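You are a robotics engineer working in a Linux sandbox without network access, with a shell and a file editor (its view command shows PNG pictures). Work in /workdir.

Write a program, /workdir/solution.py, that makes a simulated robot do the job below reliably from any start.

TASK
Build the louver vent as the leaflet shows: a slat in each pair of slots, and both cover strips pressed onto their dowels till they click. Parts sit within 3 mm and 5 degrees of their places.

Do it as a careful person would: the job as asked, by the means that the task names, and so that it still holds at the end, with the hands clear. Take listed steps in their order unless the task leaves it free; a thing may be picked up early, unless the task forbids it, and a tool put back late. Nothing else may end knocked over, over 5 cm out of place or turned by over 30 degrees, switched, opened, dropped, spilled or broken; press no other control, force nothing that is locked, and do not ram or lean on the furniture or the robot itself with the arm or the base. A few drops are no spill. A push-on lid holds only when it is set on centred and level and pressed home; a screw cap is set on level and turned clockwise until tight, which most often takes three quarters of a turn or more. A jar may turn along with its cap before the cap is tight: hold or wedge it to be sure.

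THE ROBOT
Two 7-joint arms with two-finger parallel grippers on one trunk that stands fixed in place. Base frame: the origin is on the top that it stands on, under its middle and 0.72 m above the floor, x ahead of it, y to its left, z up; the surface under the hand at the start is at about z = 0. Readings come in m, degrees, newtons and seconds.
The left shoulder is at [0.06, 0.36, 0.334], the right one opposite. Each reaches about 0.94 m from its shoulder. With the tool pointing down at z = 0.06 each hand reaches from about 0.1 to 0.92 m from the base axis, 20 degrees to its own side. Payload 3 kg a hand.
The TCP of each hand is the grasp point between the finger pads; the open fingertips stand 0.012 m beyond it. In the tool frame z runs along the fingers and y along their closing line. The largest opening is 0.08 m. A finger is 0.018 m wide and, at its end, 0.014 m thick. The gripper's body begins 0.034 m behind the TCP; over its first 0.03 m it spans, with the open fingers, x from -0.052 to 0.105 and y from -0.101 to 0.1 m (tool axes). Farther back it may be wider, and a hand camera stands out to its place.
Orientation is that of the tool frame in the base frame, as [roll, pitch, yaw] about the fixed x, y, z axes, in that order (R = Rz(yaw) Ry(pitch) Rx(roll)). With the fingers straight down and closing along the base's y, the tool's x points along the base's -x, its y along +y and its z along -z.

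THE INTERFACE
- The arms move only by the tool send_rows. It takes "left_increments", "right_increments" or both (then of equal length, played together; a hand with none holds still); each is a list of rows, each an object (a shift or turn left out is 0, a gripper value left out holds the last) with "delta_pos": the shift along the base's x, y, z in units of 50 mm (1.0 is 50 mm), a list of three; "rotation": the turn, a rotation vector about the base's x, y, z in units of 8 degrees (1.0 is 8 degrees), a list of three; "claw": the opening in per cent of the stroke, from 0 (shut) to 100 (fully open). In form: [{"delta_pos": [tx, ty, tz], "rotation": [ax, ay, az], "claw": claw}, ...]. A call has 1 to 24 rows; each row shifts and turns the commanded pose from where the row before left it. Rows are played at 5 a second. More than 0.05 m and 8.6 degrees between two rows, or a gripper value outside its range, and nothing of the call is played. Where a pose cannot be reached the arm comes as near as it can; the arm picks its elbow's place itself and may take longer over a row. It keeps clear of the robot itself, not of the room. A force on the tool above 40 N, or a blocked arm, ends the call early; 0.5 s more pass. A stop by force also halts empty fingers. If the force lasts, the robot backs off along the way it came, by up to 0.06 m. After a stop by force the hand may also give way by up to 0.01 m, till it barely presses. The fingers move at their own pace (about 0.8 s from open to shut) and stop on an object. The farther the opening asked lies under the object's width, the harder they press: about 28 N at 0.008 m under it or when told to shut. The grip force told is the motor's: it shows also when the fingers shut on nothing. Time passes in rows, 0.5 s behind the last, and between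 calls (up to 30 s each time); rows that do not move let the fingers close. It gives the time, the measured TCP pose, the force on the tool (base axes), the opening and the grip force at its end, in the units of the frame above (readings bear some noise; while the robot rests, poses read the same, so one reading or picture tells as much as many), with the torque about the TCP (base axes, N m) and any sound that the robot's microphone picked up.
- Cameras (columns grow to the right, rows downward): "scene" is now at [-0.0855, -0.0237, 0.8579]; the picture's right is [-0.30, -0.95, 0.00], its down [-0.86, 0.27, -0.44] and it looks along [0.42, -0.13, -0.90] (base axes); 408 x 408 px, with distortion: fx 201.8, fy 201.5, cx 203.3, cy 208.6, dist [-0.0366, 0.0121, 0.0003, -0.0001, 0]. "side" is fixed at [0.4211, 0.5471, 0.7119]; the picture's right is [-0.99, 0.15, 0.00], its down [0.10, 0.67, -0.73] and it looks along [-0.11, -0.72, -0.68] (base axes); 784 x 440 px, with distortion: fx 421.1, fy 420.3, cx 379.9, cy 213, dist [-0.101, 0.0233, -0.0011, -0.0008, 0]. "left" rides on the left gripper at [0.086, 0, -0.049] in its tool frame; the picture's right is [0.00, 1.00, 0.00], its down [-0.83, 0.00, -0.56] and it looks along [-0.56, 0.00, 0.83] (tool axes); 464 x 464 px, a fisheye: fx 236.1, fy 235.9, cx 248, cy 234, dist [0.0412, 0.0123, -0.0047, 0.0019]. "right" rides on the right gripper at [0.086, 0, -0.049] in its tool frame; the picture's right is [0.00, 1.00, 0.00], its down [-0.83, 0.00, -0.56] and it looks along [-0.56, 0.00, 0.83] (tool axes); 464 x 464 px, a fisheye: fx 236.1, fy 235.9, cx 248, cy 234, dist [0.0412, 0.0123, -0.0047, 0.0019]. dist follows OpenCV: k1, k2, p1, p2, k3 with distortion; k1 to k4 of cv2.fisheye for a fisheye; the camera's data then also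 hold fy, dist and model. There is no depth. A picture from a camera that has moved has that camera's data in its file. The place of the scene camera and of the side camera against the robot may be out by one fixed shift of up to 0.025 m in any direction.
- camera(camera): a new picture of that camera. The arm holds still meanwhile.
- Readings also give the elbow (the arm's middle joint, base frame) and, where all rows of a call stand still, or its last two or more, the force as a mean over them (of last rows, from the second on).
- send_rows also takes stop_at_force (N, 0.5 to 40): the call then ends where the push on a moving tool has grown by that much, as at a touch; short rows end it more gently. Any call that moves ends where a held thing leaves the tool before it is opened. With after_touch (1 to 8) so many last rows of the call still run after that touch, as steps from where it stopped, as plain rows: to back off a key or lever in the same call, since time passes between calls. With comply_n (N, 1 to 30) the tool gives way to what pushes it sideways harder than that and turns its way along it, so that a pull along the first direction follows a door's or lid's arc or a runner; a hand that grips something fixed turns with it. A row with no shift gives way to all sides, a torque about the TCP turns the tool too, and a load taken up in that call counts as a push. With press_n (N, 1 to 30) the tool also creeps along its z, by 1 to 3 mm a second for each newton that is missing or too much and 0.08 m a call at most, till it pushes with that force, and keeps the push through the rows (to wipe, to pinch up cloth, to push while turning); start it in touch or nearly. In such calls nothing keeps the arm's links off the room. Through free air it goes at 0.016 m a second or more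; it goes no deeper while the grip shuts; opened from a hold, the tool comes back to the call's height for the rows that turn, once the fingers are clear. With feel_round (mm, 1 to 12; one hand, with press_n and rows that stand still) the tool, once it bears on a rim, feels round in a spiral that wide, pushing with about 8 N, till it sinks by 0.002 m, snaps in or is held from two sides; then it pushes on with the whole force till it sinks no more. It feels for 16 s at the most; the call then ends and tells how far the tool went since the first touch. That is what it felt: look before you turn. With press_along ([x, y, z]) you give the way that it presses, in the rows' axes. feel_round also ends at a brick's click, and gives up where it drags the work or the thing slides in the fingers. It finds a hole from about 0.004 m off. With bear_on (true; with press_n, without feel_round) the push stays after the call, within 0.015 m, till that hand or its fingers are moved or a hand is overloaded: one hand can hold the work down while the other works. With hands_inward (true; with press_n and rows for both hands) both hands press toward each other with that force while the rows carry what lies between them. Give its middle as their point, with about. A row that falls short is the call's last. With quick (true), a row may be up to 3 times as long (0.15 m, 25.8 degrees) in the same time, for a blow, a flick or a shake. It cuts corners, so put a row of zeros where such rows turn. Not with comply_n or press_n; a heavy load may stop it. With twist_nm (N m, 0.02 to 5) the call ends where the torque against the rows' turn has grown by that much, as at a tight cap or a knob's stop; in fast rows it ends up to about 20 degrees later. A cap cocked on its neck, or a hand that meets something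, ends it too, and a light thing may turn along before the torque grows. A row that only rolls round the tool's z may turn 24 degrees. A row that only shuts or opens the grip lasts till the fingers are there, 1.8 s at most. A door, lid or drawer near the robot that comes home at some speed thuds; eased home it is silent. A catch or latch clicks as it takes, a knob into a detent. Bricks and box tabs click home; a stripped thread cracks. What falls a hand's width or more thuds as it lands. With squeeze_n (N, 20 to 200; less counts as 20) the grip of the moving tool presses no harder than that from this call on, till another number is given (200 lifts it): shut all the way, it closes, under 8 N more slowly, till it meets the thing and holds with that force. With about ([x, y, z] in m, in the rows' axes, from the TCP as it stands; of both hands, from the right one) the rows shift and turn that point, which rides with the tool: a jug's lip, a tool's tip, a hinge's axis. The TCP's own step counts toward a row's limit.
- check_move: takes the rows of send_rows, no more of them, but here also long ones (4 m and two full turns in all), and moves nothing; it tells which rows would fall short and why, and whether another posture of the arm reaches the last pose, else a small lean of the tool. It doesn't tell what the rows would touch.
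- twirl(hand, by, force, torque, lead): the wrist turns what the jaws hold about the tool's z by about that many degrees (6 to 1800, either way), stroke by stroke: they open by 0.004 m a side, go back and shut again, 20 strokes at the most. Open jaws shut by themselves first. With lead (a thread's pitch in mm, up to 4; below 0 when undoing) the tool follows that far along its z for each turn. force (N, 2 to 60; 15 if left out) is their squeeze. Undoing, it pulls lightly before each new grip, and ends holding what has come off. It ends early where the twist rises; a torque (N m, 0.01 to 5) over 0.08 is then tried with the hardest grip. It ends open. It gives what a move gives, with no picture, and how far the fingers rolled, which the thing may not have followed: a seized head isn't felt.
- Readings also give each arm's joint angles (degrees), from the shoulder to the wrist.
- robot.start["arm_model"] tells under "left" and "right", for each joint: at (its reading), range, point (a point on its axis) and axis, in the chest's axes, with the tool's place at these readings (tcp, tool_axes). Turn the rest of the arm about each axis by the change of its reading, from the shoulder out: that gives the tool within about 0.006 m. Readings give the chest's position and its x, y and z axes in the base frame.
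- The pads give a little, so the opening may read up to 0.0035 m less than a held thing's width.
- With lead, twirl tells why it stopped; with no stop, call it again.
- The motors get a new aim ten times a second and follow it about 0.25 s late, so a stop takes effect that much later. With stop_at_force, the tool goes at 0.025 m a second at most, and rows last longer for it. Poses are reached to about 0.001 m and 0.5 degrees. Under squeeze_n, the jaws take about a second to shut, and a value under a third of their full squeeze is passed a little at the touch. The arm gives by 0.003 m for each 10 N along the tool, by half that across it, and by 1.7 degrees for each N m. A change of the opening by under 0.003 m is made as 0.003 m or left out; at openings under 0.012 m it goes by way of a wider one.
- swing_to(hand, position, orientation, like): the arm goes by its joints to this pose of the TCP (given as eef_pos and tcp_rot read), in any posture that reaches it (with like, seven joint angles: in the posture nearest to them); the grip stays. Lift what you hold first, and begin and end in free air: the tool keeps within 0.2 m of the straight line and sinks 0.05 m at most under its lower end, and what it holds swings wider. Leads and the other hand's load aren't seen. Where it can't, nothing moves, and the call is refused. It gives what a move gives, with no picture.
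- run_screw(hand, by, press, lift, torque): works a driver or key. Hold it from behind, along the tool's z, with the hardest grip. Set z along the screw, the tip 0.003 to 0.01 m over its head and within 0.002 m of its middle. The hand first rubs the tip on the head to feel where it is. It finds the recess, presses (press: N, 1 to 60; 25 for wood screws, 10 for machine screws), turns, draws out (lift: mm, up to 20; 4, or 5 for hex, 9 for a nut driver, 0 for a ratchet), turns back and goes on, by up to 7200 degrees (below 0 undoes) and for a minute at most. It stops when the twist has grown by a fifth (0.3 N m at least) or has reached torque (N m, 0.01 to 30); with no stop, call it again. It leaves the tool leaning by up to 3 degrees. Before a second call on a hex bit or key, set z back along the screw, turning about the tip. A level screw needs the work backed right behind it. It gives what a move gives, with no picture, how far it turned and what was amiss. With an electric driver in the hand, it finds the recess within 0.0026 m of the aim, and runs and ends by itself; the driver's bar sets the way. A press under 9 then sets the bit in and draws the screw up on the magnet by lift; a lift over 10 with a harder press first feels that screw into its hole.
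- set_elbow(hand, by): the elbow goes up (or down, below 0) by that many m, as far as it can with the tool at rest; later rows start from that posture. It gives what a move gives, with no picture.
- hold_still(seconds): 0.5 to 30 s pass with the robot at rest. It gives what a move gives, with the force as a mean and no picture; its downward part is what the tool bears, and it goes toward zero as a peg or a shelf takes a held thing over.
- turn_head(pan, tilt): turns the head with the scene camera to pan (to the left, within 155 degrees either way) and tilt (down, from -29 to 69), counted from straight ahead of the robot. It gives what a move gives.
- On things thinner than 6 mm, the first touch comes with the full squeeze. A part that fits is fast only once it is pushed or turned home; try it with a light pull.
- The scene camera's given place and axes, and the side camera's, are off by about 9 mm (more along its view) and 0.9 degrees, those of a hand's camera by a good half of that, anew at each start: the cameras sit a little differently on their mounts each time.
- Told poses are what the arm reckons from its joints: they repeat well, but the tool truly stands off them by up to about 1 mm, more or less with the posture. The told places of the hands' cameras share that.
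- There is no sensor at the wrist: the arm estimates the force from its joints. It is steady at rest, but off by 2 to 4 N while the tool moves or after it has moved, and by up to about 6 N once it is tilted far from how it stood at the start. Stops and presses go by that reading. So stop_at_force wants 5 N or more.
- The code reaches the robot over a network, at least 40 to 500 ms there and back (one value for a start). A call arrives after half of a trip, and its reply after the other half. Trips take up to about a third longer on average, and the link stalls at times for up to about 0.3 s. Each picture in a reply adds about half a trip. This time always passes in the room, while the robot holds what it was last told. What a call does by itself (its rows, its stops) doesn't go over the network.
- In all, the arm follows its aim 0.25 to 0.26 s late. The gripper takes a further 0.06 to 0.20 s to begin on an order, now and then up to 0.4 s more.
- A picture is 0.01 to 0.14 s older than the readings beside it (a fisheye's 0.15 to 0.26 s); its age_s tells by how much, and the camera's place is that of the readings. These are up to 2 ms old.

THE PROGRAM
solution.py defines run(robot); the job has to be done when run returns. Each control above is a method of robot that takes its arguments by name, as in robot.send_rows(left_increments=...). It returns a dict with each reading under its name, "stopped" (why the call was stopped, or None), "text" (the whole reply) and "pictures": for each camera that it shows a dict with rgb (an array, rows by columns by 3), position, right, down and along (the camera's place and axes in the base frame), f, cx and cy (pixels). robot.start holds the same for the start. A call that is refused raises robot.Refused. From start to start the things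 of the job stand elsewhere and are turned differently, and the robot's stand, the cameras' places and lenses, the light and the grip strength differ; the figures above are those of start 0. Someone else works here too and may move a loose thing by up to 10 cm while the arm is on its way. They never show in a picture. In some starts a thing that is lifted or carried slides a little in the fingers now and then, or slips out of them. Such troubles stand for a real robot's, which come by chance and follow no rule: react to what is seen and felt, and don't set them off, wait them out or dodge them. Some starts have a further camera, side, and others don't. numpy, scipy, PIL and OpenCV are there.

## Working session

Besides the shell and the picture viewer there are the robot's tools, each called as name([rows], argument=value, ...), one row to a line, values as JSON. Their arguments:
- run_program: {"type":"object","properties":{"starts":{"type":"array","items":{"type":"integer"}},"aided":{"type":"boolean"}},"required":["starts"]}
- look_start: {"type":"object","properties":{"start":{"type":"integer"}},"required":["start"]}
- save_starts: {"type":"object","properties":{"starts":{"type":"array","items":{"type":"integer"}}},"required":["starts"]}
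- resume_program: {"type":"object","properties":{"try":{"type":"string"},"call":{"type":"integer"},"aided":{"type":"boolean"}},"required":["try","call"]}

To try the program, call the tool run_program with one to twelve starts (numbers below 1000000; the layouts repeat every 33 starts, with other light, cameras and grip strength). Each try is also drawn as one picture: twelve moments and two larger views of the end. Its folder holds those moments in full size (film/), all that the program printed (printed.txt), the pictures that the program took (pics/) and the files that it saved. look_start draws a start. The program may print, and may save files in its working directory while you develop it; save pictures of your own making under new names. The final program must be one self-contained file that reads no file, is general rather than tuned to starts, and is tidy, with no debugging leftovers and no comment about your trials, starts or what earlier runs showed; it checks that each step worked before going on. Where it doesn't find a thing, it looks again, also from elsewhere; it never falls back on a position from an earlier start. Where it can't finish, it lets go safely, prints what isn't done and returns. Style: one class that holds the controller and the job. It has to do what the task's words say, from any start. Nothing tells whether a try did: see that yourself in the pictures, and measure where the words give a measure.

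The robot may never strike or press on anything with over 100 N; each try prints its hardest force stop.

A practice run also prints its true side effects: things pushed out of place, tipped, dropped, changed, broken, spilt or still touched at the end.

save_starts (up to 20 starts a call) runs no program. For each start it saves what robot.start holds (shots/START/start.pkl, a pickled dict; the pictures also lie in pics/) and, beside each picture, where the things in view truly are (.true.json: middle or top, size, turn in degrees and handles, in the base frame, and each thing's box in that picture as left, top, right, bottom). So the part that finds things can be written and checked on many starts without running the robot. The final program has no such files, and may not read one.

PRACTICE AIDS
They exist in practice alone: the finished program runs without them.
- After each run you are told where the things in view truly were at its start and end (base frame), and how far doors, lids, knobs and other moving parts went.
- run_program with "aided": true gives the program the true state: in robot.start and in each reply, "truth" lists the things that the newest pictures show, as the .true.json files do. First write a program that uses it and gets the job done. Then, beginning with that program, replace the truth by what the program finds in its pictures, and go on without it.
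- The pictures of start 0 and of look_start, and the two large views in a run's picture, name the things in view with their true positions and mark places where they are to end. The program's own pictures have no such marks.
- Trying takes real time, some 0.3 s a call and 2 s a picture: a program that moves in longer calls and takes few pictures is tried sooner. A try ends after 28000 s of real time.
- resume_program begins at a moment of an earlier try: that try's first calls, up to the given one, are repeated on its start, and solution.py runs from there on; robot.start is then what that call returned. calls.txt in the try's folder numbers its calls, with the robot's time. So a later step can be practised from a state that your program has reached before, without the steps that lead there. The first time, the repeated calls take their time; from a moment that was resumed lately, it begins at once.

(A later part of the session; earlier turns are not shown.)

View /workdir/v/a.png

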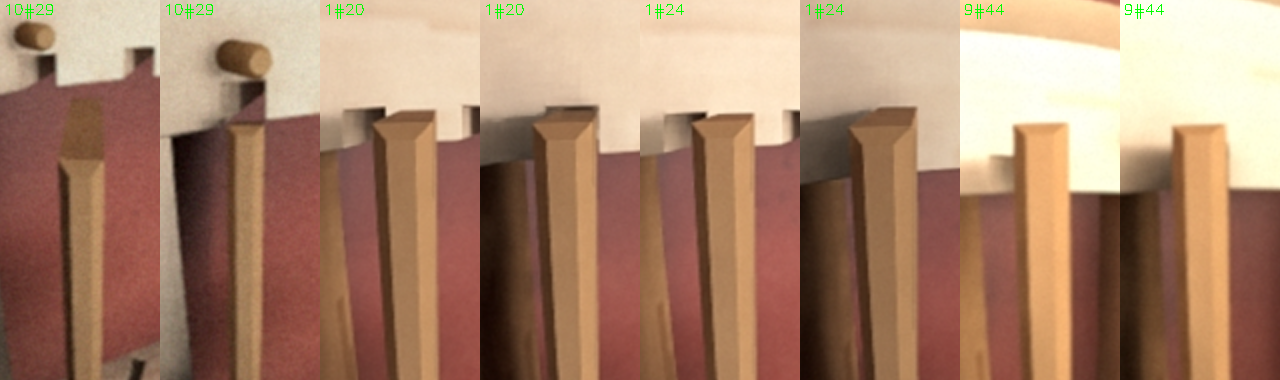

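```bash
cd /workdir && ls && wc -l src/*.py && cat build.sh && cat src/10_head.py src/30_arm.py
```

```text
__pycache__
aid_full.py
base.py
brief.py
build.sh
bur.py
cal.pkl
col.py
dev.py
e1.py
e2.py
e3.py
ed.py
ent.py
ent2.py
ev.py
final.py
fit0.py
held.py
kin.py
lay.pkl
look1.py
meet.py
mont.py
pics
runs
shots
show.py
slides.py
solution.py
src
src_v1
start0
strays.py
summ.py
sv.py
t1.py
t2.py
t3.py
t4.py
t_hand.py
t_slat.py
t_strip.py
t_survey.py
v
vis0.py
  123 src/10_head.py
  229 src/30_arm.py
  282 src/40_vision.py
  661 src/50_job.py
  111 src/90_dev.py
  130 src/aid1.py
   25 src/exp1.py
   27 src/exp2.py
 1588 total
#!/bin/bash
cd /workdir; cat src/10_head.py src/30_arm.py src/40_vision.py src/50_job.py > final.py
if [ "$1" = final ]; then cp final.py solution.py; else cat final.py src/90_dev.py > solution.py; echo "CFG = dict($1)" >> solution.py; fi
python3 -m py_compile solution.py && wc -l final.py; python3 -m pyflakes final.py 2>/dev/null
"""Build the louver vent: nine slats into their slots, then two cover strips onto their dowels.

Poses are 4 x 4 matrices in the base frame, lengths are in m and angles in degrees.
The frame's x runs along its rails, toward the end that the slats lean to; its origin is on the bench.
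A loose part's origin is the middle of its upper side, with x along it and z down, like the tool's.
"""
import functools
import itertools
import math
from types import SimpleNamespace

import cv2
import numpy as np
from scipy.spatial.transform import Rotation

HANDS = ("left", "right")

# The frame: half sizes outside and inside, its slots and its dowels.
FRAME_TOP, FRAME_OUT, FRAME_IN = 0.036, (0.177, 0.105), (0.142, 0.070)
SLOTS, SLOT_PITCH, FIRST_MOUTH, MOUTH, SLOT_BACK = 9, 0.028, 0.1275, 0.009, 0.078
DOWEL_X, DOWEL_Y, DOWEL_TOP, HOLE = 0.130, 0.083, 0.047, 0.0068
HOME_X, HOME_Z = 0.112, 0.020
# The parts (a slat on its edge, a slat lying flat, a cover strip): length, width along the closing line, height.
SLAT, FLAT, STRIP = (0.155, 0.006, 0.0385), (0.155, 0.0385, 0.006), (0.320, 0.026, 0.012)
CHAMFER, SLAT_TOP = 0.0015, 0.0505
# A spot on a part that the shut fingertips bear on, to drag it.
SPOT = (0.0, 0.0, 0.0)
# The hand: how far its fingertips stand beyond the TCP, and the box of its body.
FINGERTIP, BODY = 0.012, ((-0.032, 0.032), (-0.101, 0.101), (-0.10, -0.034))
# The TCP's height when it carries a part and when the arm swings.
CARRY, SWING = 0.105, 0.125


def shift(x=0.0, y=0.0, z=0.0):
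    pose = np.eye(4)
    pose[:3, 3] = x, y, z
    return pose


def turn(axis, degrees):
    pose = np.eye(4)
    pose[:3, :3] = Rotation.from_euler(axis, degrees, degrees=True).as_matrix()
    return pose


def nudge(step):
    """The pose for a shift (m) followed by a rotation vector (rad), or a stack of such poses."""
    pose = np.tile(np.eye(4), (*step.shape[:-1], 1, 1))
    pose[..., :3, 3], pose[..., :3, :3] = step[..., :3], Rotation.from_rotvec(step[..., 3:]).as_matrix()
    return pose


def rigid(columns, position):
    """The pose at a position whose axes are nearest to these columns."""
    u, _, vt = np.linalg.svd(np.stack(columns, axis=1))
    pose = shift(*position)
    pose[:3, :3] = u @ vt
    return pose


def carry(pose, points):
    return np.asarray(points, float) @ pose[:3, :3].T + pose[:3, 3]


def between(a, b):
    """The shift and the rotation vector (degrees) from pose a to pose b, in the base's axes."""
    return b[:3, 3] - a[:3, 3], Rotation.from_matrix(b[:3, :3] @ a[:3, :3].T).as_rotvec(degrees=True)


def stepped(pose, move, rotation):
    """A pose after a shift and a turn (degrees) along the base's axes."""
    result = shift(*(pose[:3, 3] + move))
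    result[:3, :3] = Rotation.from_rotvec(rotation, degrees=True).as_matrix() @ pose[:3, :3]
    return result


def apart(a, b):
    return tuple(float(np.linalg.norm(v)) for v in between(a, b))


def raised(pose, dz):
    return shift(z=dz) @ pose


def at_height(pose, z):
    return raised(pose, z - pose[2, 3])


def block(pose, size):
    """Points that fill a box whose origin is the middle of its upper side."""
    spans = (-size[0] / 2, size[0] / 2), (-size[1] / 2, size[1] / 2), (0, size[2])
    grid = np.meshgrid(*(np.linspace(low, high, 2 + int((high - low) / 0.007)) for low, high in spans))
    return carry(pose, np.stack(grid, axis=-1).reshape(-1, 3))


def heading(v):
    return math.degrees(math.atan2(v[1], v[0]))


inv = np.linalg.inv
DOWN = np.diag([-1.0, 1.0, -1.0, 1.0])
BODY_POINTS = np.array(list(itertools.product(*(np.linspace(*span, count) for span, count in zip(BODY, (3, 11, 3))))))
# Blends of (brown, light) in which the edges of a strip, the frame, a held slat and a slat in its stand show best.
LIGHT, PALE, BROWN, WOOD = (0, 1), (-1, 1), (1, 0), (1, 0.5)
# Ways to hold a part, as (cost, its pose in the tool's frame). Pitched and off-centre ones serve near a shoulder.
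GRIPS = {
    SLAT: [(cost, turn("y", -pitch) @ shift(x, 0, -0.003))
           for cost, x, pitch in ((0, 0, 0), (0.25, 0.01, 6), (0.5, 0.015, 12), (0.7, 0.02, 18), (1.2, 0.025, 24), (0.9, 0, -10))],
    FLAT: [(cost + abs(pitch) / 25 + abs(roll) / 20,
            turn("y", -pitch) @ shift(side * x, 0, 0.007 - 0.00032 * abs(roll)) @ turn("x", roll) @ shift(z=-FLAT[2] / 2))
           for cost, x in ((0, 0.05), (0.2, 0.058), (0.4, 0.066), (0, 0.012), (0, 0.032))
           for side, pitch, roll in itertools.product((-1, 1), (0, 15, -15), (0, 13, -13, 25, -25))],
    STRIP: [(abs(x - 0.05) * 15 + abs(pitch) / 25, turn("y", -pitch) @ shift(-x, 0, 0.0015 + 0.00016 * abs(pitch)))
            for x in (0.035, 0.05, 0.07, 0.085) for pitch in (0, 10, 20, -10) if x > 0.04 or pitch > 0],
    SPOT: [(abs(x) * 30 + abs(pitch) / 25, turn("y", -pitch) @ shift(z=FINGERTIP) @ turn("z", yaw) @ shift(x))
           for x in (0, -0.025, 0.025) for yaw in (0, 90) for pitch in (0, 15)],
}
# How wide the fingers open for a part, and from how far the hand looks at it before it grips.
OPENING, HOVER = {SLAT: 0.026, FLAT: 0.047, STRIP: 0.034, SPOT: 0.0}, {SLAT: 0.04, FLAT: 0.06, STRIP: 0.06}


class GiveUp(Exception):
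    """The job cannot go on."""


class LouverJob:
    """Drives both arms and their cameras through the job."""

    def __init__(self, robot):
        self.robot = robot
        self.state = robot.start
        self.aim = {hand: self.tool(hand) for hand in HANDS}
        self.arm = {hand: self.read_arm(hand) for hand in HANDS}
        self.mount = {hand: self.read_mount(hand) for hand in HANDS}
        self.parked, self.heard, self.bench_colour = set(), "", {}
        self.frame, self.frames, self.bench = None, {}, None
        self.slats, self.strips, self.grooves, self.empty, self.covers = [], [], [], list(range(SLOTS)), []
        self.lost, self.barred, self.searched, self.tried = None, [], [], []
        self.chance = np.random.default_rng(0)

    # ---------------------------------------------------------------- the arms' reach

    def read_arm(self, hand):
        model, chest = self.state["arm_model"][hand], np.array(self.state["chest position"])
        axes, points = np.array(model["axis"]), np.array(model["point"]) + chest
        return SimpleNamespace(
            at=np.array(model["at"]), limits=np.array(model["range"]), points=points, shoulder=points[0],
            axes=axes / np.linalg.norm(axes, axis=1, keepdims=True),
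            tool=rigid(np.array(model["tool_axes"]), model["tcp"] + chest))

    def read_mount(self, hand):
        picture = self.state["pictures"][hand]
        camera = rigid([picture["right"], picture["down"], picture["along"]], picture["position"])
        return inv(self.tool(hand)) @ camera

    def forward(self, hand, joints):
        """The tool's pose and its Jacobian at these joint angles."""
        arm, pose, points, axes = self.arm[hand], np.eye(4), [], []
        turns = Rotation.from_rotvec(arm.axes * (joints - arm.at)[:, None], degrees=True).as_matrix()
        for point, axis, rotation in zip(arm.points, arm.axes, turns):
            points.append(carry(pose, point))
            axes.append(pose[:3, :3] @ axis)
            step = shift(*(point - rotation @ point))
            step[:3, :3] = rotation
            pose = pose @ step
        pose, axes = pose @ arm.tool, np.array(axes)
        return pose, np.vstack([np.cross(axes, pose[:3, 3] - points).T, 0.3 * axes.T])

    def posture(self, hand, pose):
        """The joint angles that reach a pose with the elbow upright, or None."""
        arm = self.arm[hand]
        joints = np.array([0.0, 10.0, 0.0, 125.0, 0.0, 45.0, 0.0])
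        joints[0] = arm.axes[0, 2] * heading(pose[:3, 3] - arm.shoulder)
        start = self.forward(hand, joints)[0]
        joints[6] = -arm.axes[0, 2] * (heading(pose[:3, 0]) - heading(start[:3, 0]))
        middle = arm.limits[6].mean()
        joints[6] = (joints[6] - middle + 180) % 360 - 180 + middle
        for _ in range(25):
            reached, jacobian = self.forward(hand, joints)
            move, rotation = between(reached, pose)
            error = np.r_[move, 0.3 * np.radians(rotation)]
            if np.linalg.norm(error) < 0.001:
                return joints
            jacobian[:, 2] = 0
            step = np.degrees(jacobian.T @ np.linalg.solve(jacobian @ jacobian.T + 1e-4 * np.eye(6), error))
            joints = joints + step / max(1.0, np.abs(step).max() / 20)
        return None

    def strain(self, hand, *poses):
        """0 for poses in easy reach, about 1 at the edge of it, infinite beyond it or against the robot."""
        worst, limits = 0.0, self.arm[hand].limits
        for pose in poses:
            body = carry(pose, BODY_POINTS)
            if (np.hypot(body[:, 0], body[:, 1]) < np.where(body[:, 2] < 0.09, 0.056, 0.03)).any():
                return math.inf
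            if any((np.linalg.norm((body - arm.shoulder)[:, :2], axis=1) < 0.115).any() for arm in self.arm.values()):
                return math.inf
            joints = self.posture(hand, pose)
            if joints is None:
                return math.inf
            room, wanted = np.minimum(joints - limits[:, 0], limits[:, 1] - joints), np.array([30, 20, 30, 14, 40, 30, 35])
            stretched, wrist_straight = (55 - joints[3]) / 30, (14 - joints[5]) / 20
            forearm = np.linspace(self.arm[hand].shoulder, carry(pose, (0, 0, -0.21)), 20)
            round_trunk = min(0.9, (0.13 - np.hypot(forearm[:, 0], forearm[:, 1]).min()) / 0.07)
            worst = max(worst, np.max((wanted - room) / (0.85 * wanted)), stretched, wrist_straight, round_trunk)
        return worst if worst < 1 else math.inf

    # ---------------------------------------------------------------- moving

    def tool(self, hand):
        return shift(*self.state[hand + "_eef_pos"]) @ turn("xyz", self.state[hand + "_tcp_rot"])

    def opening(self, hand):
        return self.state[hand + "_opening"]

    @staticmethod
    def rows(start, poses, step, angle):
        rows = []
        for pose in poses:
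            move, rotation = between(start, pose)
            count = max(1, math.ceil(max(np.linalg.norm(move) / step, np.linalg.norm(rotation) / angle)))
            rows += [{"delta_pos": (move / count / 0.05).tolist(), "rotation": (rotation / count / 8).tolist()}
                     for _ in range(count)]
            start = pose
        return rows

    def note(self, reply):
        self.state = reply
        self.heard += str(reply.get("heard") or "")

    def send(self, hand, rows, **options):
        try:
            self.note(self.robot.send_rows(**{hand + "_increments": rows}, **options))
        except self.robot.Refused as reason:
            self.state = {**self.state, "stopped": str(reason)}

    def arrived(self, hand, aim):
        distance, rotation = apart(self.tool(hand), aim)
        there = not self.state["stopped"] and distance < 0.008 and rotation < 3
        self.aim[hand] = aim if there else self.tool(hand)
        self.parked.discard(hand)
        return there

    def move(self, hand, *poses, step=0.03, angle=7.5, **options):
        """Goes through the poses in straight lines; tells whether the last one was reached."""
        rows = self.rows(self.aim[hand], poses, step, angle)
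        for first in range(0, len(rows), 24):
            batch, aim = rows[first:first + 24], self.aim[hand]
            for row in batch:
                aim = stepped(aim, np.multiply(row["delta_pos"], 0.05), np.multiply(row["rotation"], 8))
            self.send(hand, batch, **options)
            if not self.arrived(hand, aim):
                return False
        return True

    def swing(self, hand, pose):
        """Goes to a pose by the joints, with the elbow upright."""
        joints = self.posture(hand, pose)
        if joints is None:
            return False
        orientation = Rotation.from_matrix(pose[:3, :3]).as_euler("xyz", degrees=True)
        try:
            self.note(self.robot.swing_to(
                hand=hand, position=pose[:3, 3].tolist(), orientation=orientation.tolist(), like=joints.tolist()))
        except self.robot.Refused:
            return False
        return self.arrived(hand, pose)

    def settle(self, hand, pose, tolerance=0.0004):
        """Goes to a pose in free air and trims it until the arm reads it; each try comes in along the tool."""
        aim = pose
        for _ in range(4):
            self.move(hand, aim @ shift(z=-0.004), aim, aim, step=0.015)
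            move, rotation = between(self.tool(hand), pose)
            if np.linalg.norm((move @ pose[:3, :3])[:2]) < tolerance and np.linalg.norm(rotation) < 0.2:
                break
            aim = stepped(aim, 0.7 * move, 0.7 * rotation)

    def grip(self, hand, opening):
        self.send(hand, [{"claw": opening / 0.0008}])

    @staticmethod
    def other(hand):
        return HANDS[1 - HANDS.index(hand)]

    def gate(self, hand, pose, height=SWING):
        """The pose above this one from which the hand moves clear of the parts, the trunk and the leaflet."""
        pose = at_height(pose, max(pose[2, 3], height))
        if self.frame is None or pose[2, 3] > 0.3:
            return pose
        beyond = (pose[:3, 3] - self.frame[:3, 3]) @ self.away()
        back = max(beyond, 0) if np.hypot(*pose[:2, 3]) > 0.25 else np.hypot(*pose[:2, 3]) - 0.25
        gate = shift(*-back * self.away()) @ pose
        return gate if self.strain(hand, gate) < math.inf else pose

    def away(self):
        """The direction across the frame that leads away from the robot."""
        return self.frame[:3, 1] * np.sign(self.frame[:3, 1] @ self.frame[:3, 3])

    def withdraw(self, hand, height=SWING):
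        here, gate = self.aim[hand], self.gate(hand, self.aim[hand], height)
        return apart(here, gate)[0] < 0.002 or self.move(hand, at_height(here, gate[2, 3]), gate)

    def travel(self, hand, goal):
        """Swings across the bench to a goal, with the other arm out of the way."""
        self.park(self.other(hand))
        self.withdraw(hand)
        gate = self.gate(hand, goal)
        return self.swing(hand, gate) and (apart(gate, goal)[0] < 0.001 or self.move(hand, at_height(goal, gate[2, 3]), goal))

    def sweep(self, hand, grip, goal):
        """Takes a held part straight to a goal; it turns about its own middle, the way round that the wrist can follow."""
        start, joints = self.aim[hand] @ grip, self.posture(hand, goal @ inv(grip))
        if joints is None:
            return False
        change, yaw = joints - self.state[hand + "_joint angles"], heading(goal[:, 0]) - heading(start[:, 0])
        yaw += 360 * round((self.arm[hand].axes[0, 2] * (change[0] - change[6]) - yaw) / 360)
        move, tilt = between(start, stepped(goal, 0, (0, 0, -yaw)))
        shares = np.linspace(0, 1, 2 + int(abs(yaw) / 21))[1:]
        return self.move(hand, *(stepped(stepped(start, t * move, t * tilt), 0, (0, 0, t * yaw)) @ inv(grip) for t in shares))

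    def bring(self, plan, *places):
        """Carries the held part low over the places and down to the last one; tells whether it got there."""
        hand, tool = plan.hand, inv(plan.grip)
        self.park(self.other(hand))
        if not self.withdraw(hand, CARRY):
            return False
        if all(self.sweep(hand, plan.grip, raised(place, max(CARRY - (place @ tool)[2, 3], 0))) for place in places):
            return apart(self.aim[hand], places[-1] @ tool)[0] < 0.001 or self.move(hand, places[-1] @ tool)
        return plan.size != STRIP and self.opening(hand) > 0.003 and self.travel(hand, places[-1] @ tool)

    def bear(self, hand, rows, force, **options):
        """Pushes down with a force through the rows."""
        self.send(hand, rows, press_n=force, press_along=[0, 0, -1], **options)
        self.aim[hand] = self.tool(hand)

    def lift_off(self, hand):
        """Takes the push away and lifts the hand clear."""
        for _ in range(2):
            self.move(hand, raised(self.aim[hand], 0.025), step=0.007)
            self.aim[hand] = self.tool(hand)
            if not self.state["stopped"]:
                break

    def park(self, hand):
        """Raises a hand to where it is out of the other's way and its camera sees the bench."""
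        if hand not in self.parked:
            x, y, _ = self.arm[hand].shoulder
            pose = shift(x + 0.28, y, 0.50) @ DOWN @ turn("y", 20)
            self.withdraw(hand)
            if self.swing(hand, pose) or self.move(hand, raised(self.aim[hand], 0.15)) and self.swing(hand, pose):
                self.parked.add(hand)
```

```bash
cd /workdir && ls src && cat src/40_vision.py && cat src/2*.py 2>/dev/null
```

```text
10_head.py
30_arm.py
40_vision.py
50_job.py
90_dev.py
aid1.py
exp1.py
exp2.py

    # ---------------------------------------------------------------- pictures

    def look(self, hand):
        """A new picture from a hand, once that has stood still for longer than a picture is old."""
        self.send(hand, [{}])
        picture = self.robot.camera(camera=hand)["pictures"][hand]
        return self.develop(hand, picture, self.tool(hand), self.opening(hand))

    def develop(self, hand, picture, tool, opening):
        """Maps of how red (like the bench), brown (like a slat) and light a picture is, and of what the hand leaves in sight."""
        view = SimpleNamespace(hand=hand, tool=tool, lens=picture, rgb=picture["rgb"].astype(np.float32))
        rows, columns = np.indices(view.rgb.shape[:2])
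        across, down = (columns - picture["cx"]) / picture["f"], (rows - picture["cy"]) / picture["fy"]
        view.clear = ((np.hypot(across, down) < 1.07) & (down < 0.70 - 0.23 * across ** 2)).astype(np.uint8)
        for side in (-1, 1):
            for near, far, top, bottom in ((0.0, 0.016, -0.007, 0.012), (0.008, 0.029, -0.040, -0.006)):
                corners = list(itertools.product((-0.01, 0.01), side * (opening / 2 + np.array([near, far])), (top, bottom)))
                self.hide(view, carry(tool, corners))
        r, g, b = np.log(cv2.GaussianBlur(view.rgb, (0, 0), 0.7) + 6).transpose(2, 0, 1)
        red, brown = r - 2 * g + b, g - b
        if hand not in self.bench_colour:
            bench = (view.clear > 0) & (red > np.percentile(red[view.clear > 0], 75))
            self.bench_colour[hand] = np.median(red[bench]), np.median(brown[bench])
        bench_red, bench_brown = self.bench_colour[hand]
        view.red, view.brown, view.light = 1 + (red - bench_red) / 0.45, (brown - bench_brown) / 0.35, g
        view.tone = np.dstack([0.5 * view.red, 0.7 * view.brown, view.light])
        return view

    def hide(self, view, corners):
        outline = cv2.convexHull(np.round(self.project(view, corners)).astype(np.int32))
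        cv2.fillConvexPoly(view.clear, outline, 0)
        cv2.polylines(view.clear, [outline], True, 0, 5)

    def camera(self, view):
        return view.tool @ self.mount[view.hand]

    def project(self, view, points, camera=None):
        local = carry(inv(self.camera(view) if camera is None else camera), points)
        radius = np.hypot(local[..., 0], local[..., 1]) + 1e-12
        angle, lens = np.arctan2(radius, local[..., 2]), view.lens
        bent = angle * np.polyval([*lens["dist"][::-1], 1], np.minimum(angle, 1.4) ** 2)
        return local[..., :2] * (bent / radius)[..., None] * (lens["f"], lens["fy"]) + (lens["cx"], lens["cy"])

    @staticmethod
    def sample(image, pixels):
        pixels = pixels.astype(np.float32)
        return cv2.remap(image, pixels[..., 0], pixels[..., 1], cv2.INTER_LINEAR)

    # ---------------------------------------------------------------- finding things by their colours

    def overhead(self, views, centre, size, cell):
        """The views' maps laid out on a level square round a centre; the nearest camera counts most."""
        steps = (np.arange(size) - (size - 1) / 2) * cell
        points = centre + np.stack([*np.meshgrid(steps, steps), np.zeros((size, size))], axis=-1)
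        total, weights = 0, 1e-9
        for view in views:
            pixels = self.project(view, points)
            distance = np.linalg.norm(points - self.camera(view)[:3, 3], axis=-1, keepdims=True)
            weight = self.sample(view.clear, pixels)[..., None] * distance ** -12
            yellow = (cv2.blur(view.brown, (3, 3)) > 1.25) & (view.light > np.median(view.light))
            brown = np.clip(view.brown, 0, 1) * (1 - cv2.dilate(yellow.astype(np.uint8), np.ones((7, 7))))
            maps = [np.clip(view.red, 0, 1), brown, view.light, np.ones_like(view.red)]
            total, weights = total + weight * self.sample(np.dstack(maps), pixels), weights + weight
        return (total / weights).astype(np.float32)

    def search(self, views, centre, reach, cell, angles, score, least, size):
        """Slides and turns a pattern of patches over the overhead maps; gives its best places as (score, pose), apart by size."""
        inner, margin = 2 * round(reach / cell) + 1, round((size[0] / 2 + 0.04) / cell)
        count = inner + 2 * margin
        maps, middle, found = self.overhead(views, centre, count, cell), (count - 1) / 2, []
        for angle in angles:
            turned = cv2.warpAffine(maps, cv2.getRotationMatrix2D((middle, middle), angle, 1), (count, count))

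            @functools.cache
            def means(length, width):
                sums = cv2.split(cv2.blur(turned, tuple(2 * int(side / cell / 2) + 1 for side in (length, width))))
                return [total / (sums[3] + 1e-3) for total in sums[:3]] + [sums[3]]

            def patch(length, width, along=0.0, across=0.0):
                row, column = margin + round(across / cell), margin + round(along / cell)
                red, brown, light, seen = (mean[row:row + inner, column:column + inner] for mean in means(length, width))
                return SimpleNamespace(red=red, brown=brown, light=light, seen=seen)

            scores = score(patch)
            for row, column in np.argwhere((scores > least) & (scores == cv2.dilate(scores, np.ones((7, 7))))) + margin:
                if math.hypot(row - middle, column - middle) * cell < reach:
                    place = shift(*centre) @ turn("z", angle) @ shift((column - middle) * cell, (row - middle) * cell)
                    found.append((float(scores[row - margin, column - margin]), place))
        kept = []
        for value, place in sorted(found, key=lambda item: -item[0]):
            if not any((np.abs(carry(inv(other), place[:3, 3])[:2]) < size).all() for _, other in kept):
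                kept.append((value, place))
        return kept

    @staticmethod
    def frame_score(patch):
        sides = [patch(0.32, 0.028, across=s * 0.098) for s in (-1, 1)] + [patch(0.028, 0.18, along=s * 0.168) for s in (-1, 1)]
        inside = patch(0.26, 0.12)
        return inside.red - np.max([side.red + 1 - side.seen for side in sides], axis=0) - np.mean([side.red for side in sides], axis=0)

    @staticmethod
    def stand_score(patch):
        parts = [patch(0.07, 0.045, along, across) for along in (-0.035, 0.035) for across in (-0.022, 0.022)]
        return np.min([np.minimum(part.brown, 1 - part.red) * part.seen for part in parts], axis=0)

    @staticmethod
    def strip_score(patch):
        def step(inner, outer):
            return np.clip(inner.light - outer.light, -0.6, 0.6) * np.minimum(inner.seen, outer.seen)

        thirds = []
        for along in (-0.105, 0.0, 0.105):
            top = patch(0.105, 0.021, along)
            sides = [step(top, patch(0.105, 0.004, along, s * 0.019)) for s in (-1, 1)]
            thirds.append((np.min(sides, axis=0) + np.mean(sides, axis=0)) / 2 - 0.5 * top.brown - top.red)
        ends = [step(patch(0.012, 0.018, s * 0.152), patch(0.012, 0.018, s * 0.169)) for s in (-1, 1)]
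        return (np.min(thirds, axis=0) + np.mean(thirds, axis=0)) / 2 + 0.3 * np.sum(ends, axis=0)

    @staticmethod
    def slat_score(patch):
        def wood(p):
            return np.exp(p.light) * p.brown

        top = patch(0.15, 0.004)
        level = wood(top) + 5
        ridge = [1 - wood(patch(0.15, 0.002, across=s * 0.006)) / level for s in (-1, 1)]
        tips = [(wood(patch(0.008, 0.004, s * 0.072)) - wood(patch(0.008, 0.004, s * 0.084))) / level for s in (-1, 1)]
        brown = np.min([patch(0.05, 0.004, along).brown for along in (-0.05, 0.0, 0.05)], axis=0)
        return np.minimum(brown, 0.8) * (np.min(ridge, axis=0) + np.mean(ridge, axis=0) + np.clip(tips, -1, 1).mean(axis=0))

    @staticmethod
    def lying_score(size, patch):
        def step(inner, outer):
            return np.minimum(np.abs(inner.light - outer.light) + np.abs(inner.brown - outer.brown) + outer.red - inner.red, 0.6)

        x, y = size[0] / 2, size[1] / 2
        steps = [step(*(patch(0.6 * x, 0.004, along * x, s * (y + gap)) for gap in (-0.006, 0.005)))
                 for along in (-0.65, 0, 0.65) for s in (-1, 1)]
        steps += [step(*(patch(0.004, y, s * (x + gap)) for gap in (-0.01, 0.008))) for s in (-1, 1)]
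        middle = patch(1.8 * x, y)
        off_colour = np.maximum(0.6 - middle.brown if size == FLAT else middle.brown - 0.3, 0)
        return (np.mean(steps, axis=0) - middle.red - off_colour) * middle.seen

    # ---------------------------------------------------------------- measuring things by their edges

    @staticmethod
    def edge(start, end, count, inward):
        """Points of a straight edge, each with the edge's direction and the side on which the part lies."""
        start, along = np.array(start, float), np.subtract(end, start)
        return [(start + along * (i + 0.5) / count, along / np.linalg.norm(along), inward) for i in range(count)]

    def frame_edges(self):
        (x_out, y_out), (x_in, y_in), z, edges = FRAME_OUT, FRAME_IN, FRAME_TOP, []
        for s in (-1, 1):
            edges += self.edge((s * x_out, -y_out, z), (s * x_out, y_out, z), 30, (-s, 0, 0))
            edges += self.edge((-x_out, s * y_out, z), (x_out, s * y_out, z), 50, (0, -s, 0))
            edges += self.edge((s * x_in, -y_in, z), (s * x_in, y_in, z), 25, (s, 0, 0))
            for slot in range(SLOTS):
                high = FIRST_MOUTH - slot * SLOT_PITCH + MOUTH / 2
                low = high - MOUTH
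                edges += self.edge((low - 0.002, s * y_in, z), (high - SLOT_PITCH + 0.002, s * y_in, z), 4, (0, s, 0))
                edges += self.edge((low + 0.0015, s * SLOT_BACK, z), (low + 0.005, s * SLOT_BACK, z), 2, (0, s, 0))
                for x, side in ((low, -1), (high, 1)):
                    edges += self.edge((x, s * (y_in + 0.002), z), (x, s * (SLOT_BACK - 0.002), z), 2, (side, 0, 0))
        return np.array(edges)

    def strip_edges(self):
        x, y, edges = STRIP[0] / 2, STRIP[1] / 2, []
        for s in (-1, 1):
            edges += self.edge((-x, s * y, 0), (x, s * y, 0), 60, (0, -s, 0))
        for angle in np.linspace(0, 2 * np.pi, 24, endpoint=False):
            out = np.array([math.cos(angle), math.sin(angle), 0])
            edges.append((HOLE / 2 * out + (DOWEL_X, 0, 0), (-out[1], out[0], 0), out))
        return np.array(edges)

    def outline(self, view, pose, size, counts=(12, 50)):
        """The outline of a chamfered part, as a view shows it at this pose."""
        eye, edges = carry(inv(pose), self.camera(view)[:3, 3]), []
        for (axis, count), s in itertools.product(enumerate(counts), (-1, 1)):
            half, out, along = size[axis] / 2, s * np.eye(3)[axis], np.eye(3)[1 - axis] * (size[1 - axis] / 2 - CHAMFER)
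            corners = (half - CHAMFER, 0), (half, CHAMFER), (half, size[2] - CHAMFER), (half - CHAMFER, size[2])
            reach, depth = max(corners, key=lambda corner: math.atan2(corner[0] - eye @ out, corner[1] - eye[2]))
            middle = reach * out + (0, 0, depth)
            edges += self.edge(middle - along, middle + along, count, -out)
        return np.array(edges)

    def near_outline(self, view, pose, size):
        """The outline of a part without the end that lies away from the camera."""
        edges = self.outline(view, pose, size)
        return edges[edges[:, 2, 0] <= 0]

    def contrast(self, view, poses, edges, reach):
        """How much the colour changes within reach (pixels) across each edge point, for each of many poses."""
        points, along = (edges[:, k] @ poses[:, :3, :3].transpose(0, 2, 1) for k in (0, 1))
        points = points + poses[:, None, :3, 3]
        at = self.project(view, points)
        normals = (self.project(view, points + 1e-4 * along) - at)[..., ::-1] * (1, -1)
        normals *= reach / (np.linalg.norm(normals, axis=2, keepdims=True) + 1e-12)
        change = self.sample(view.tone, at + normals) - self.sample(view.tone, at - normals)
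        return np.linalg.norm(change, axis=2) * self.sample(view.clear, at)

    def trace(self, view, image, pixels, normals, spans):
        """How far along its normal from each pixel the image steps up most, and whether it does so clearly."""
        steps = np.arange(-2 * math.ceil(spans.max()) - 7, 2 * math.ceil(spans.max()) + 8) / 2
        line, sideways = pixels[:, None] + steps[:, None] * normals[:, None], (normals[:, ::-1] * (1, -1))[:, None]

        def rise(picture):
            profile = sum(self.sample(picture, line + k * sideways) for k in (-1, 0, 1)) / 3
            return profile[:, 4:] - profile[:, :-4]

        kind, colour, steps = rise(image), np.linalg.norm(rise(view.rgb), axis=2), steps[2:-2]
        clear = self.sample(view.clear, line)[:, 2:-2]
        best = np.argmax(kind * clear * np.exp(-(steps / spans[:, None]) ** 4), axis=1)
        colour = colour * (np.abs(steps - steps[best][:, None]) < 2.1)
        weight = np.maximum(colour - 0.6 * colour.max(axis=1, keepdims=True), 0) + 1e-9
        return (weight * steps).sum(axis=1) / weight.sum(axis=1), kind[np.arange(len(best)), best] > 0.06

    def fit(self, views, edges, channel, pose, doubt, mount_doubt=(0, 0)):
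        """Moves a pose, by about its doubt (3 shifts, 3 turns), till the edges lie on steps of a channel in the views.

        Gives the pose, the change of the camera's mount and the share of the edges in sight that were met:
        of those along the model or of those across it, whichever is less.
        """
        scale = np.r_[doubt[:3], np.radians(doubt[3:]), [mount_doubt[0]] * 3, [math.radians(mount_doubt[1])] * 3]
        change, met = np.zeros(12), 0.0

        def pixels(view, points, values):
            return self.project(view, carry(pose @ nudge((values * scale)[:6]), points), self.camera(view) @ nudge((values * scale)[6:]))

        for trust in (1.0, 0.7, 0.45, 0.3, 0.15, 0.07, 0.0, 0.0):
            found = []
            for view in views:
                points, along, inward = edges[self.sample(view.clear, pixels(view, edges[:, 0], change)[None])[0] > 0].transpose(1, 0, 2)
                if not len(points):
                    continue
                at = pixels(view, points, change)
                normals = (pixels(view, points + 1e-4 * along, change) - at)[:, ::-1] * (1, -1)
                normals *= np.sign(((pixels(view, points + 1e-4 * inward, change) - at) * normals).sum(axis=1, keepdims=True))
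                normals /= np.linalg.norm(normals, axis=1, keepdims=True) + 1e-12
                slopes = np.stack([((pixels(view, points, change + 0.01 * unit) - at) * normals).sum(axis=1) * 100 for unit in np.eye(12)], axis=1)
                spans = np.minimum(2.5 + 2.5 * trust * np.linalg.norm(slopes, axis=1), 70)
                misses, good = self.trace(view, channel[0] * view.brown + channel[1] * view.light, at, normals, spans)
                found.append(np.column_stack([slopes, misses, spans, good, np.abs(inward[:, 0]) > 0.5]))
            if not found:
                break
            table = np.concatenate(found)
            slopes, (misses, spans, good, across), step = table[:, :12], table[:, 12:].T, np.zeros(12)
            for _ in range(8):
                weights = 0.1 * good / ((spans / 8) ** 2 + (misses - slopes @ step) ** 2)
                step = np.linalg.solve(slopes.T * weights @ slopes + np.eye(12), slopes.T * weights @ misses - change)
            hits = good * (np.abs(misses - slopes @ step) < 0.9)
            change, met = change + step, min(hits @ group / max(group.sum(), 6) for group in (across, 1 - across))
        return SimpleNamespace(pose=pose @ nudge((change * scale)[:6]), met=met, mount=nudge((change * scale)[6:]))

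    def likeness(self, views, poses, size, reach):
        """How well each of many like poses of a lying part agrees with the views: steps all round it, plain wood within."""
        face = np.array(list(itertools.product(np.linspace(-0.47, 0.47, 9) * size[0], np.array([-0.38, 0, 0.38]) * size[1], [0])))
        points, scores = face @ poses[:, :3, :3].transpose(0, 2, 1) + poses[:, None, :3, 3], []
        for view in views:
            edges, pixels = self.outline(view, poses[0], size, (4, 12)), self.project(view, points)
            in_sight = self.sample(view.clear, self.project(view, carry(poses[0], edges[:, 0]))[None]).reshape(-1, 4).all(axis=1)
            if in_sight.sum() < 5:
                continue
            steps = np.minimum(self.contrast(view, poses, edges, reach), 0.6).reshape(len(poses), -1, 4).mean(axis=2)[:, in_sight]
            tones = self.sample(view.tone, pixels[:, self.sample(view.clear, pixels[:1])[0] > 0])
            uneven = np.linalg.norm((tones - np.median(tones, axis=1, keepdims=True)) * (1, 1, 0.5), axis=2)
            red, brown = tones[..., 0] / 0.5, tones[..., 1] / 0.7
            off_colour = np.maximum(red - 0.3, 0) + np.maximum(0.5 - brown if size == FLAT else brown - 0.35, 0)
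            scores.append(steps.mean(axis=1) + 0.5 * steps.min(axis=1) - (uneven + off_colour).mean(axis=1))
        sunk = np.minimum(points[..., 2].min(axis=1) - size[2] / 2, 0)
        return sum(scores) / max(len(scores), 2) + 50 * sunk

    def climb(self, views, size, pose):
        """The likest pose of a lying part near a rough one, as (likeness, pose), by ever finer random trials."""
        poses = pose[None]
        for spread in np.geomspace(1, 0.04, 12):
            steps = self.chance.normal(size=(250, 6)) * spread * (0.006, 0.004, 0.01, 0.3, 0.015 / size[0], 0.005 / size[0])
            trials = np.concatenate([poses, poses[self.chance.integers(len(poses), size=len(steps))] @ nudge(steps)])
            scores = self.likeness(views, trials, size, 1.2 + 4 * spread)
            poses = trials[np.argsort(-scores)[:12]]
        return float(scores.max()), poses[0]
```

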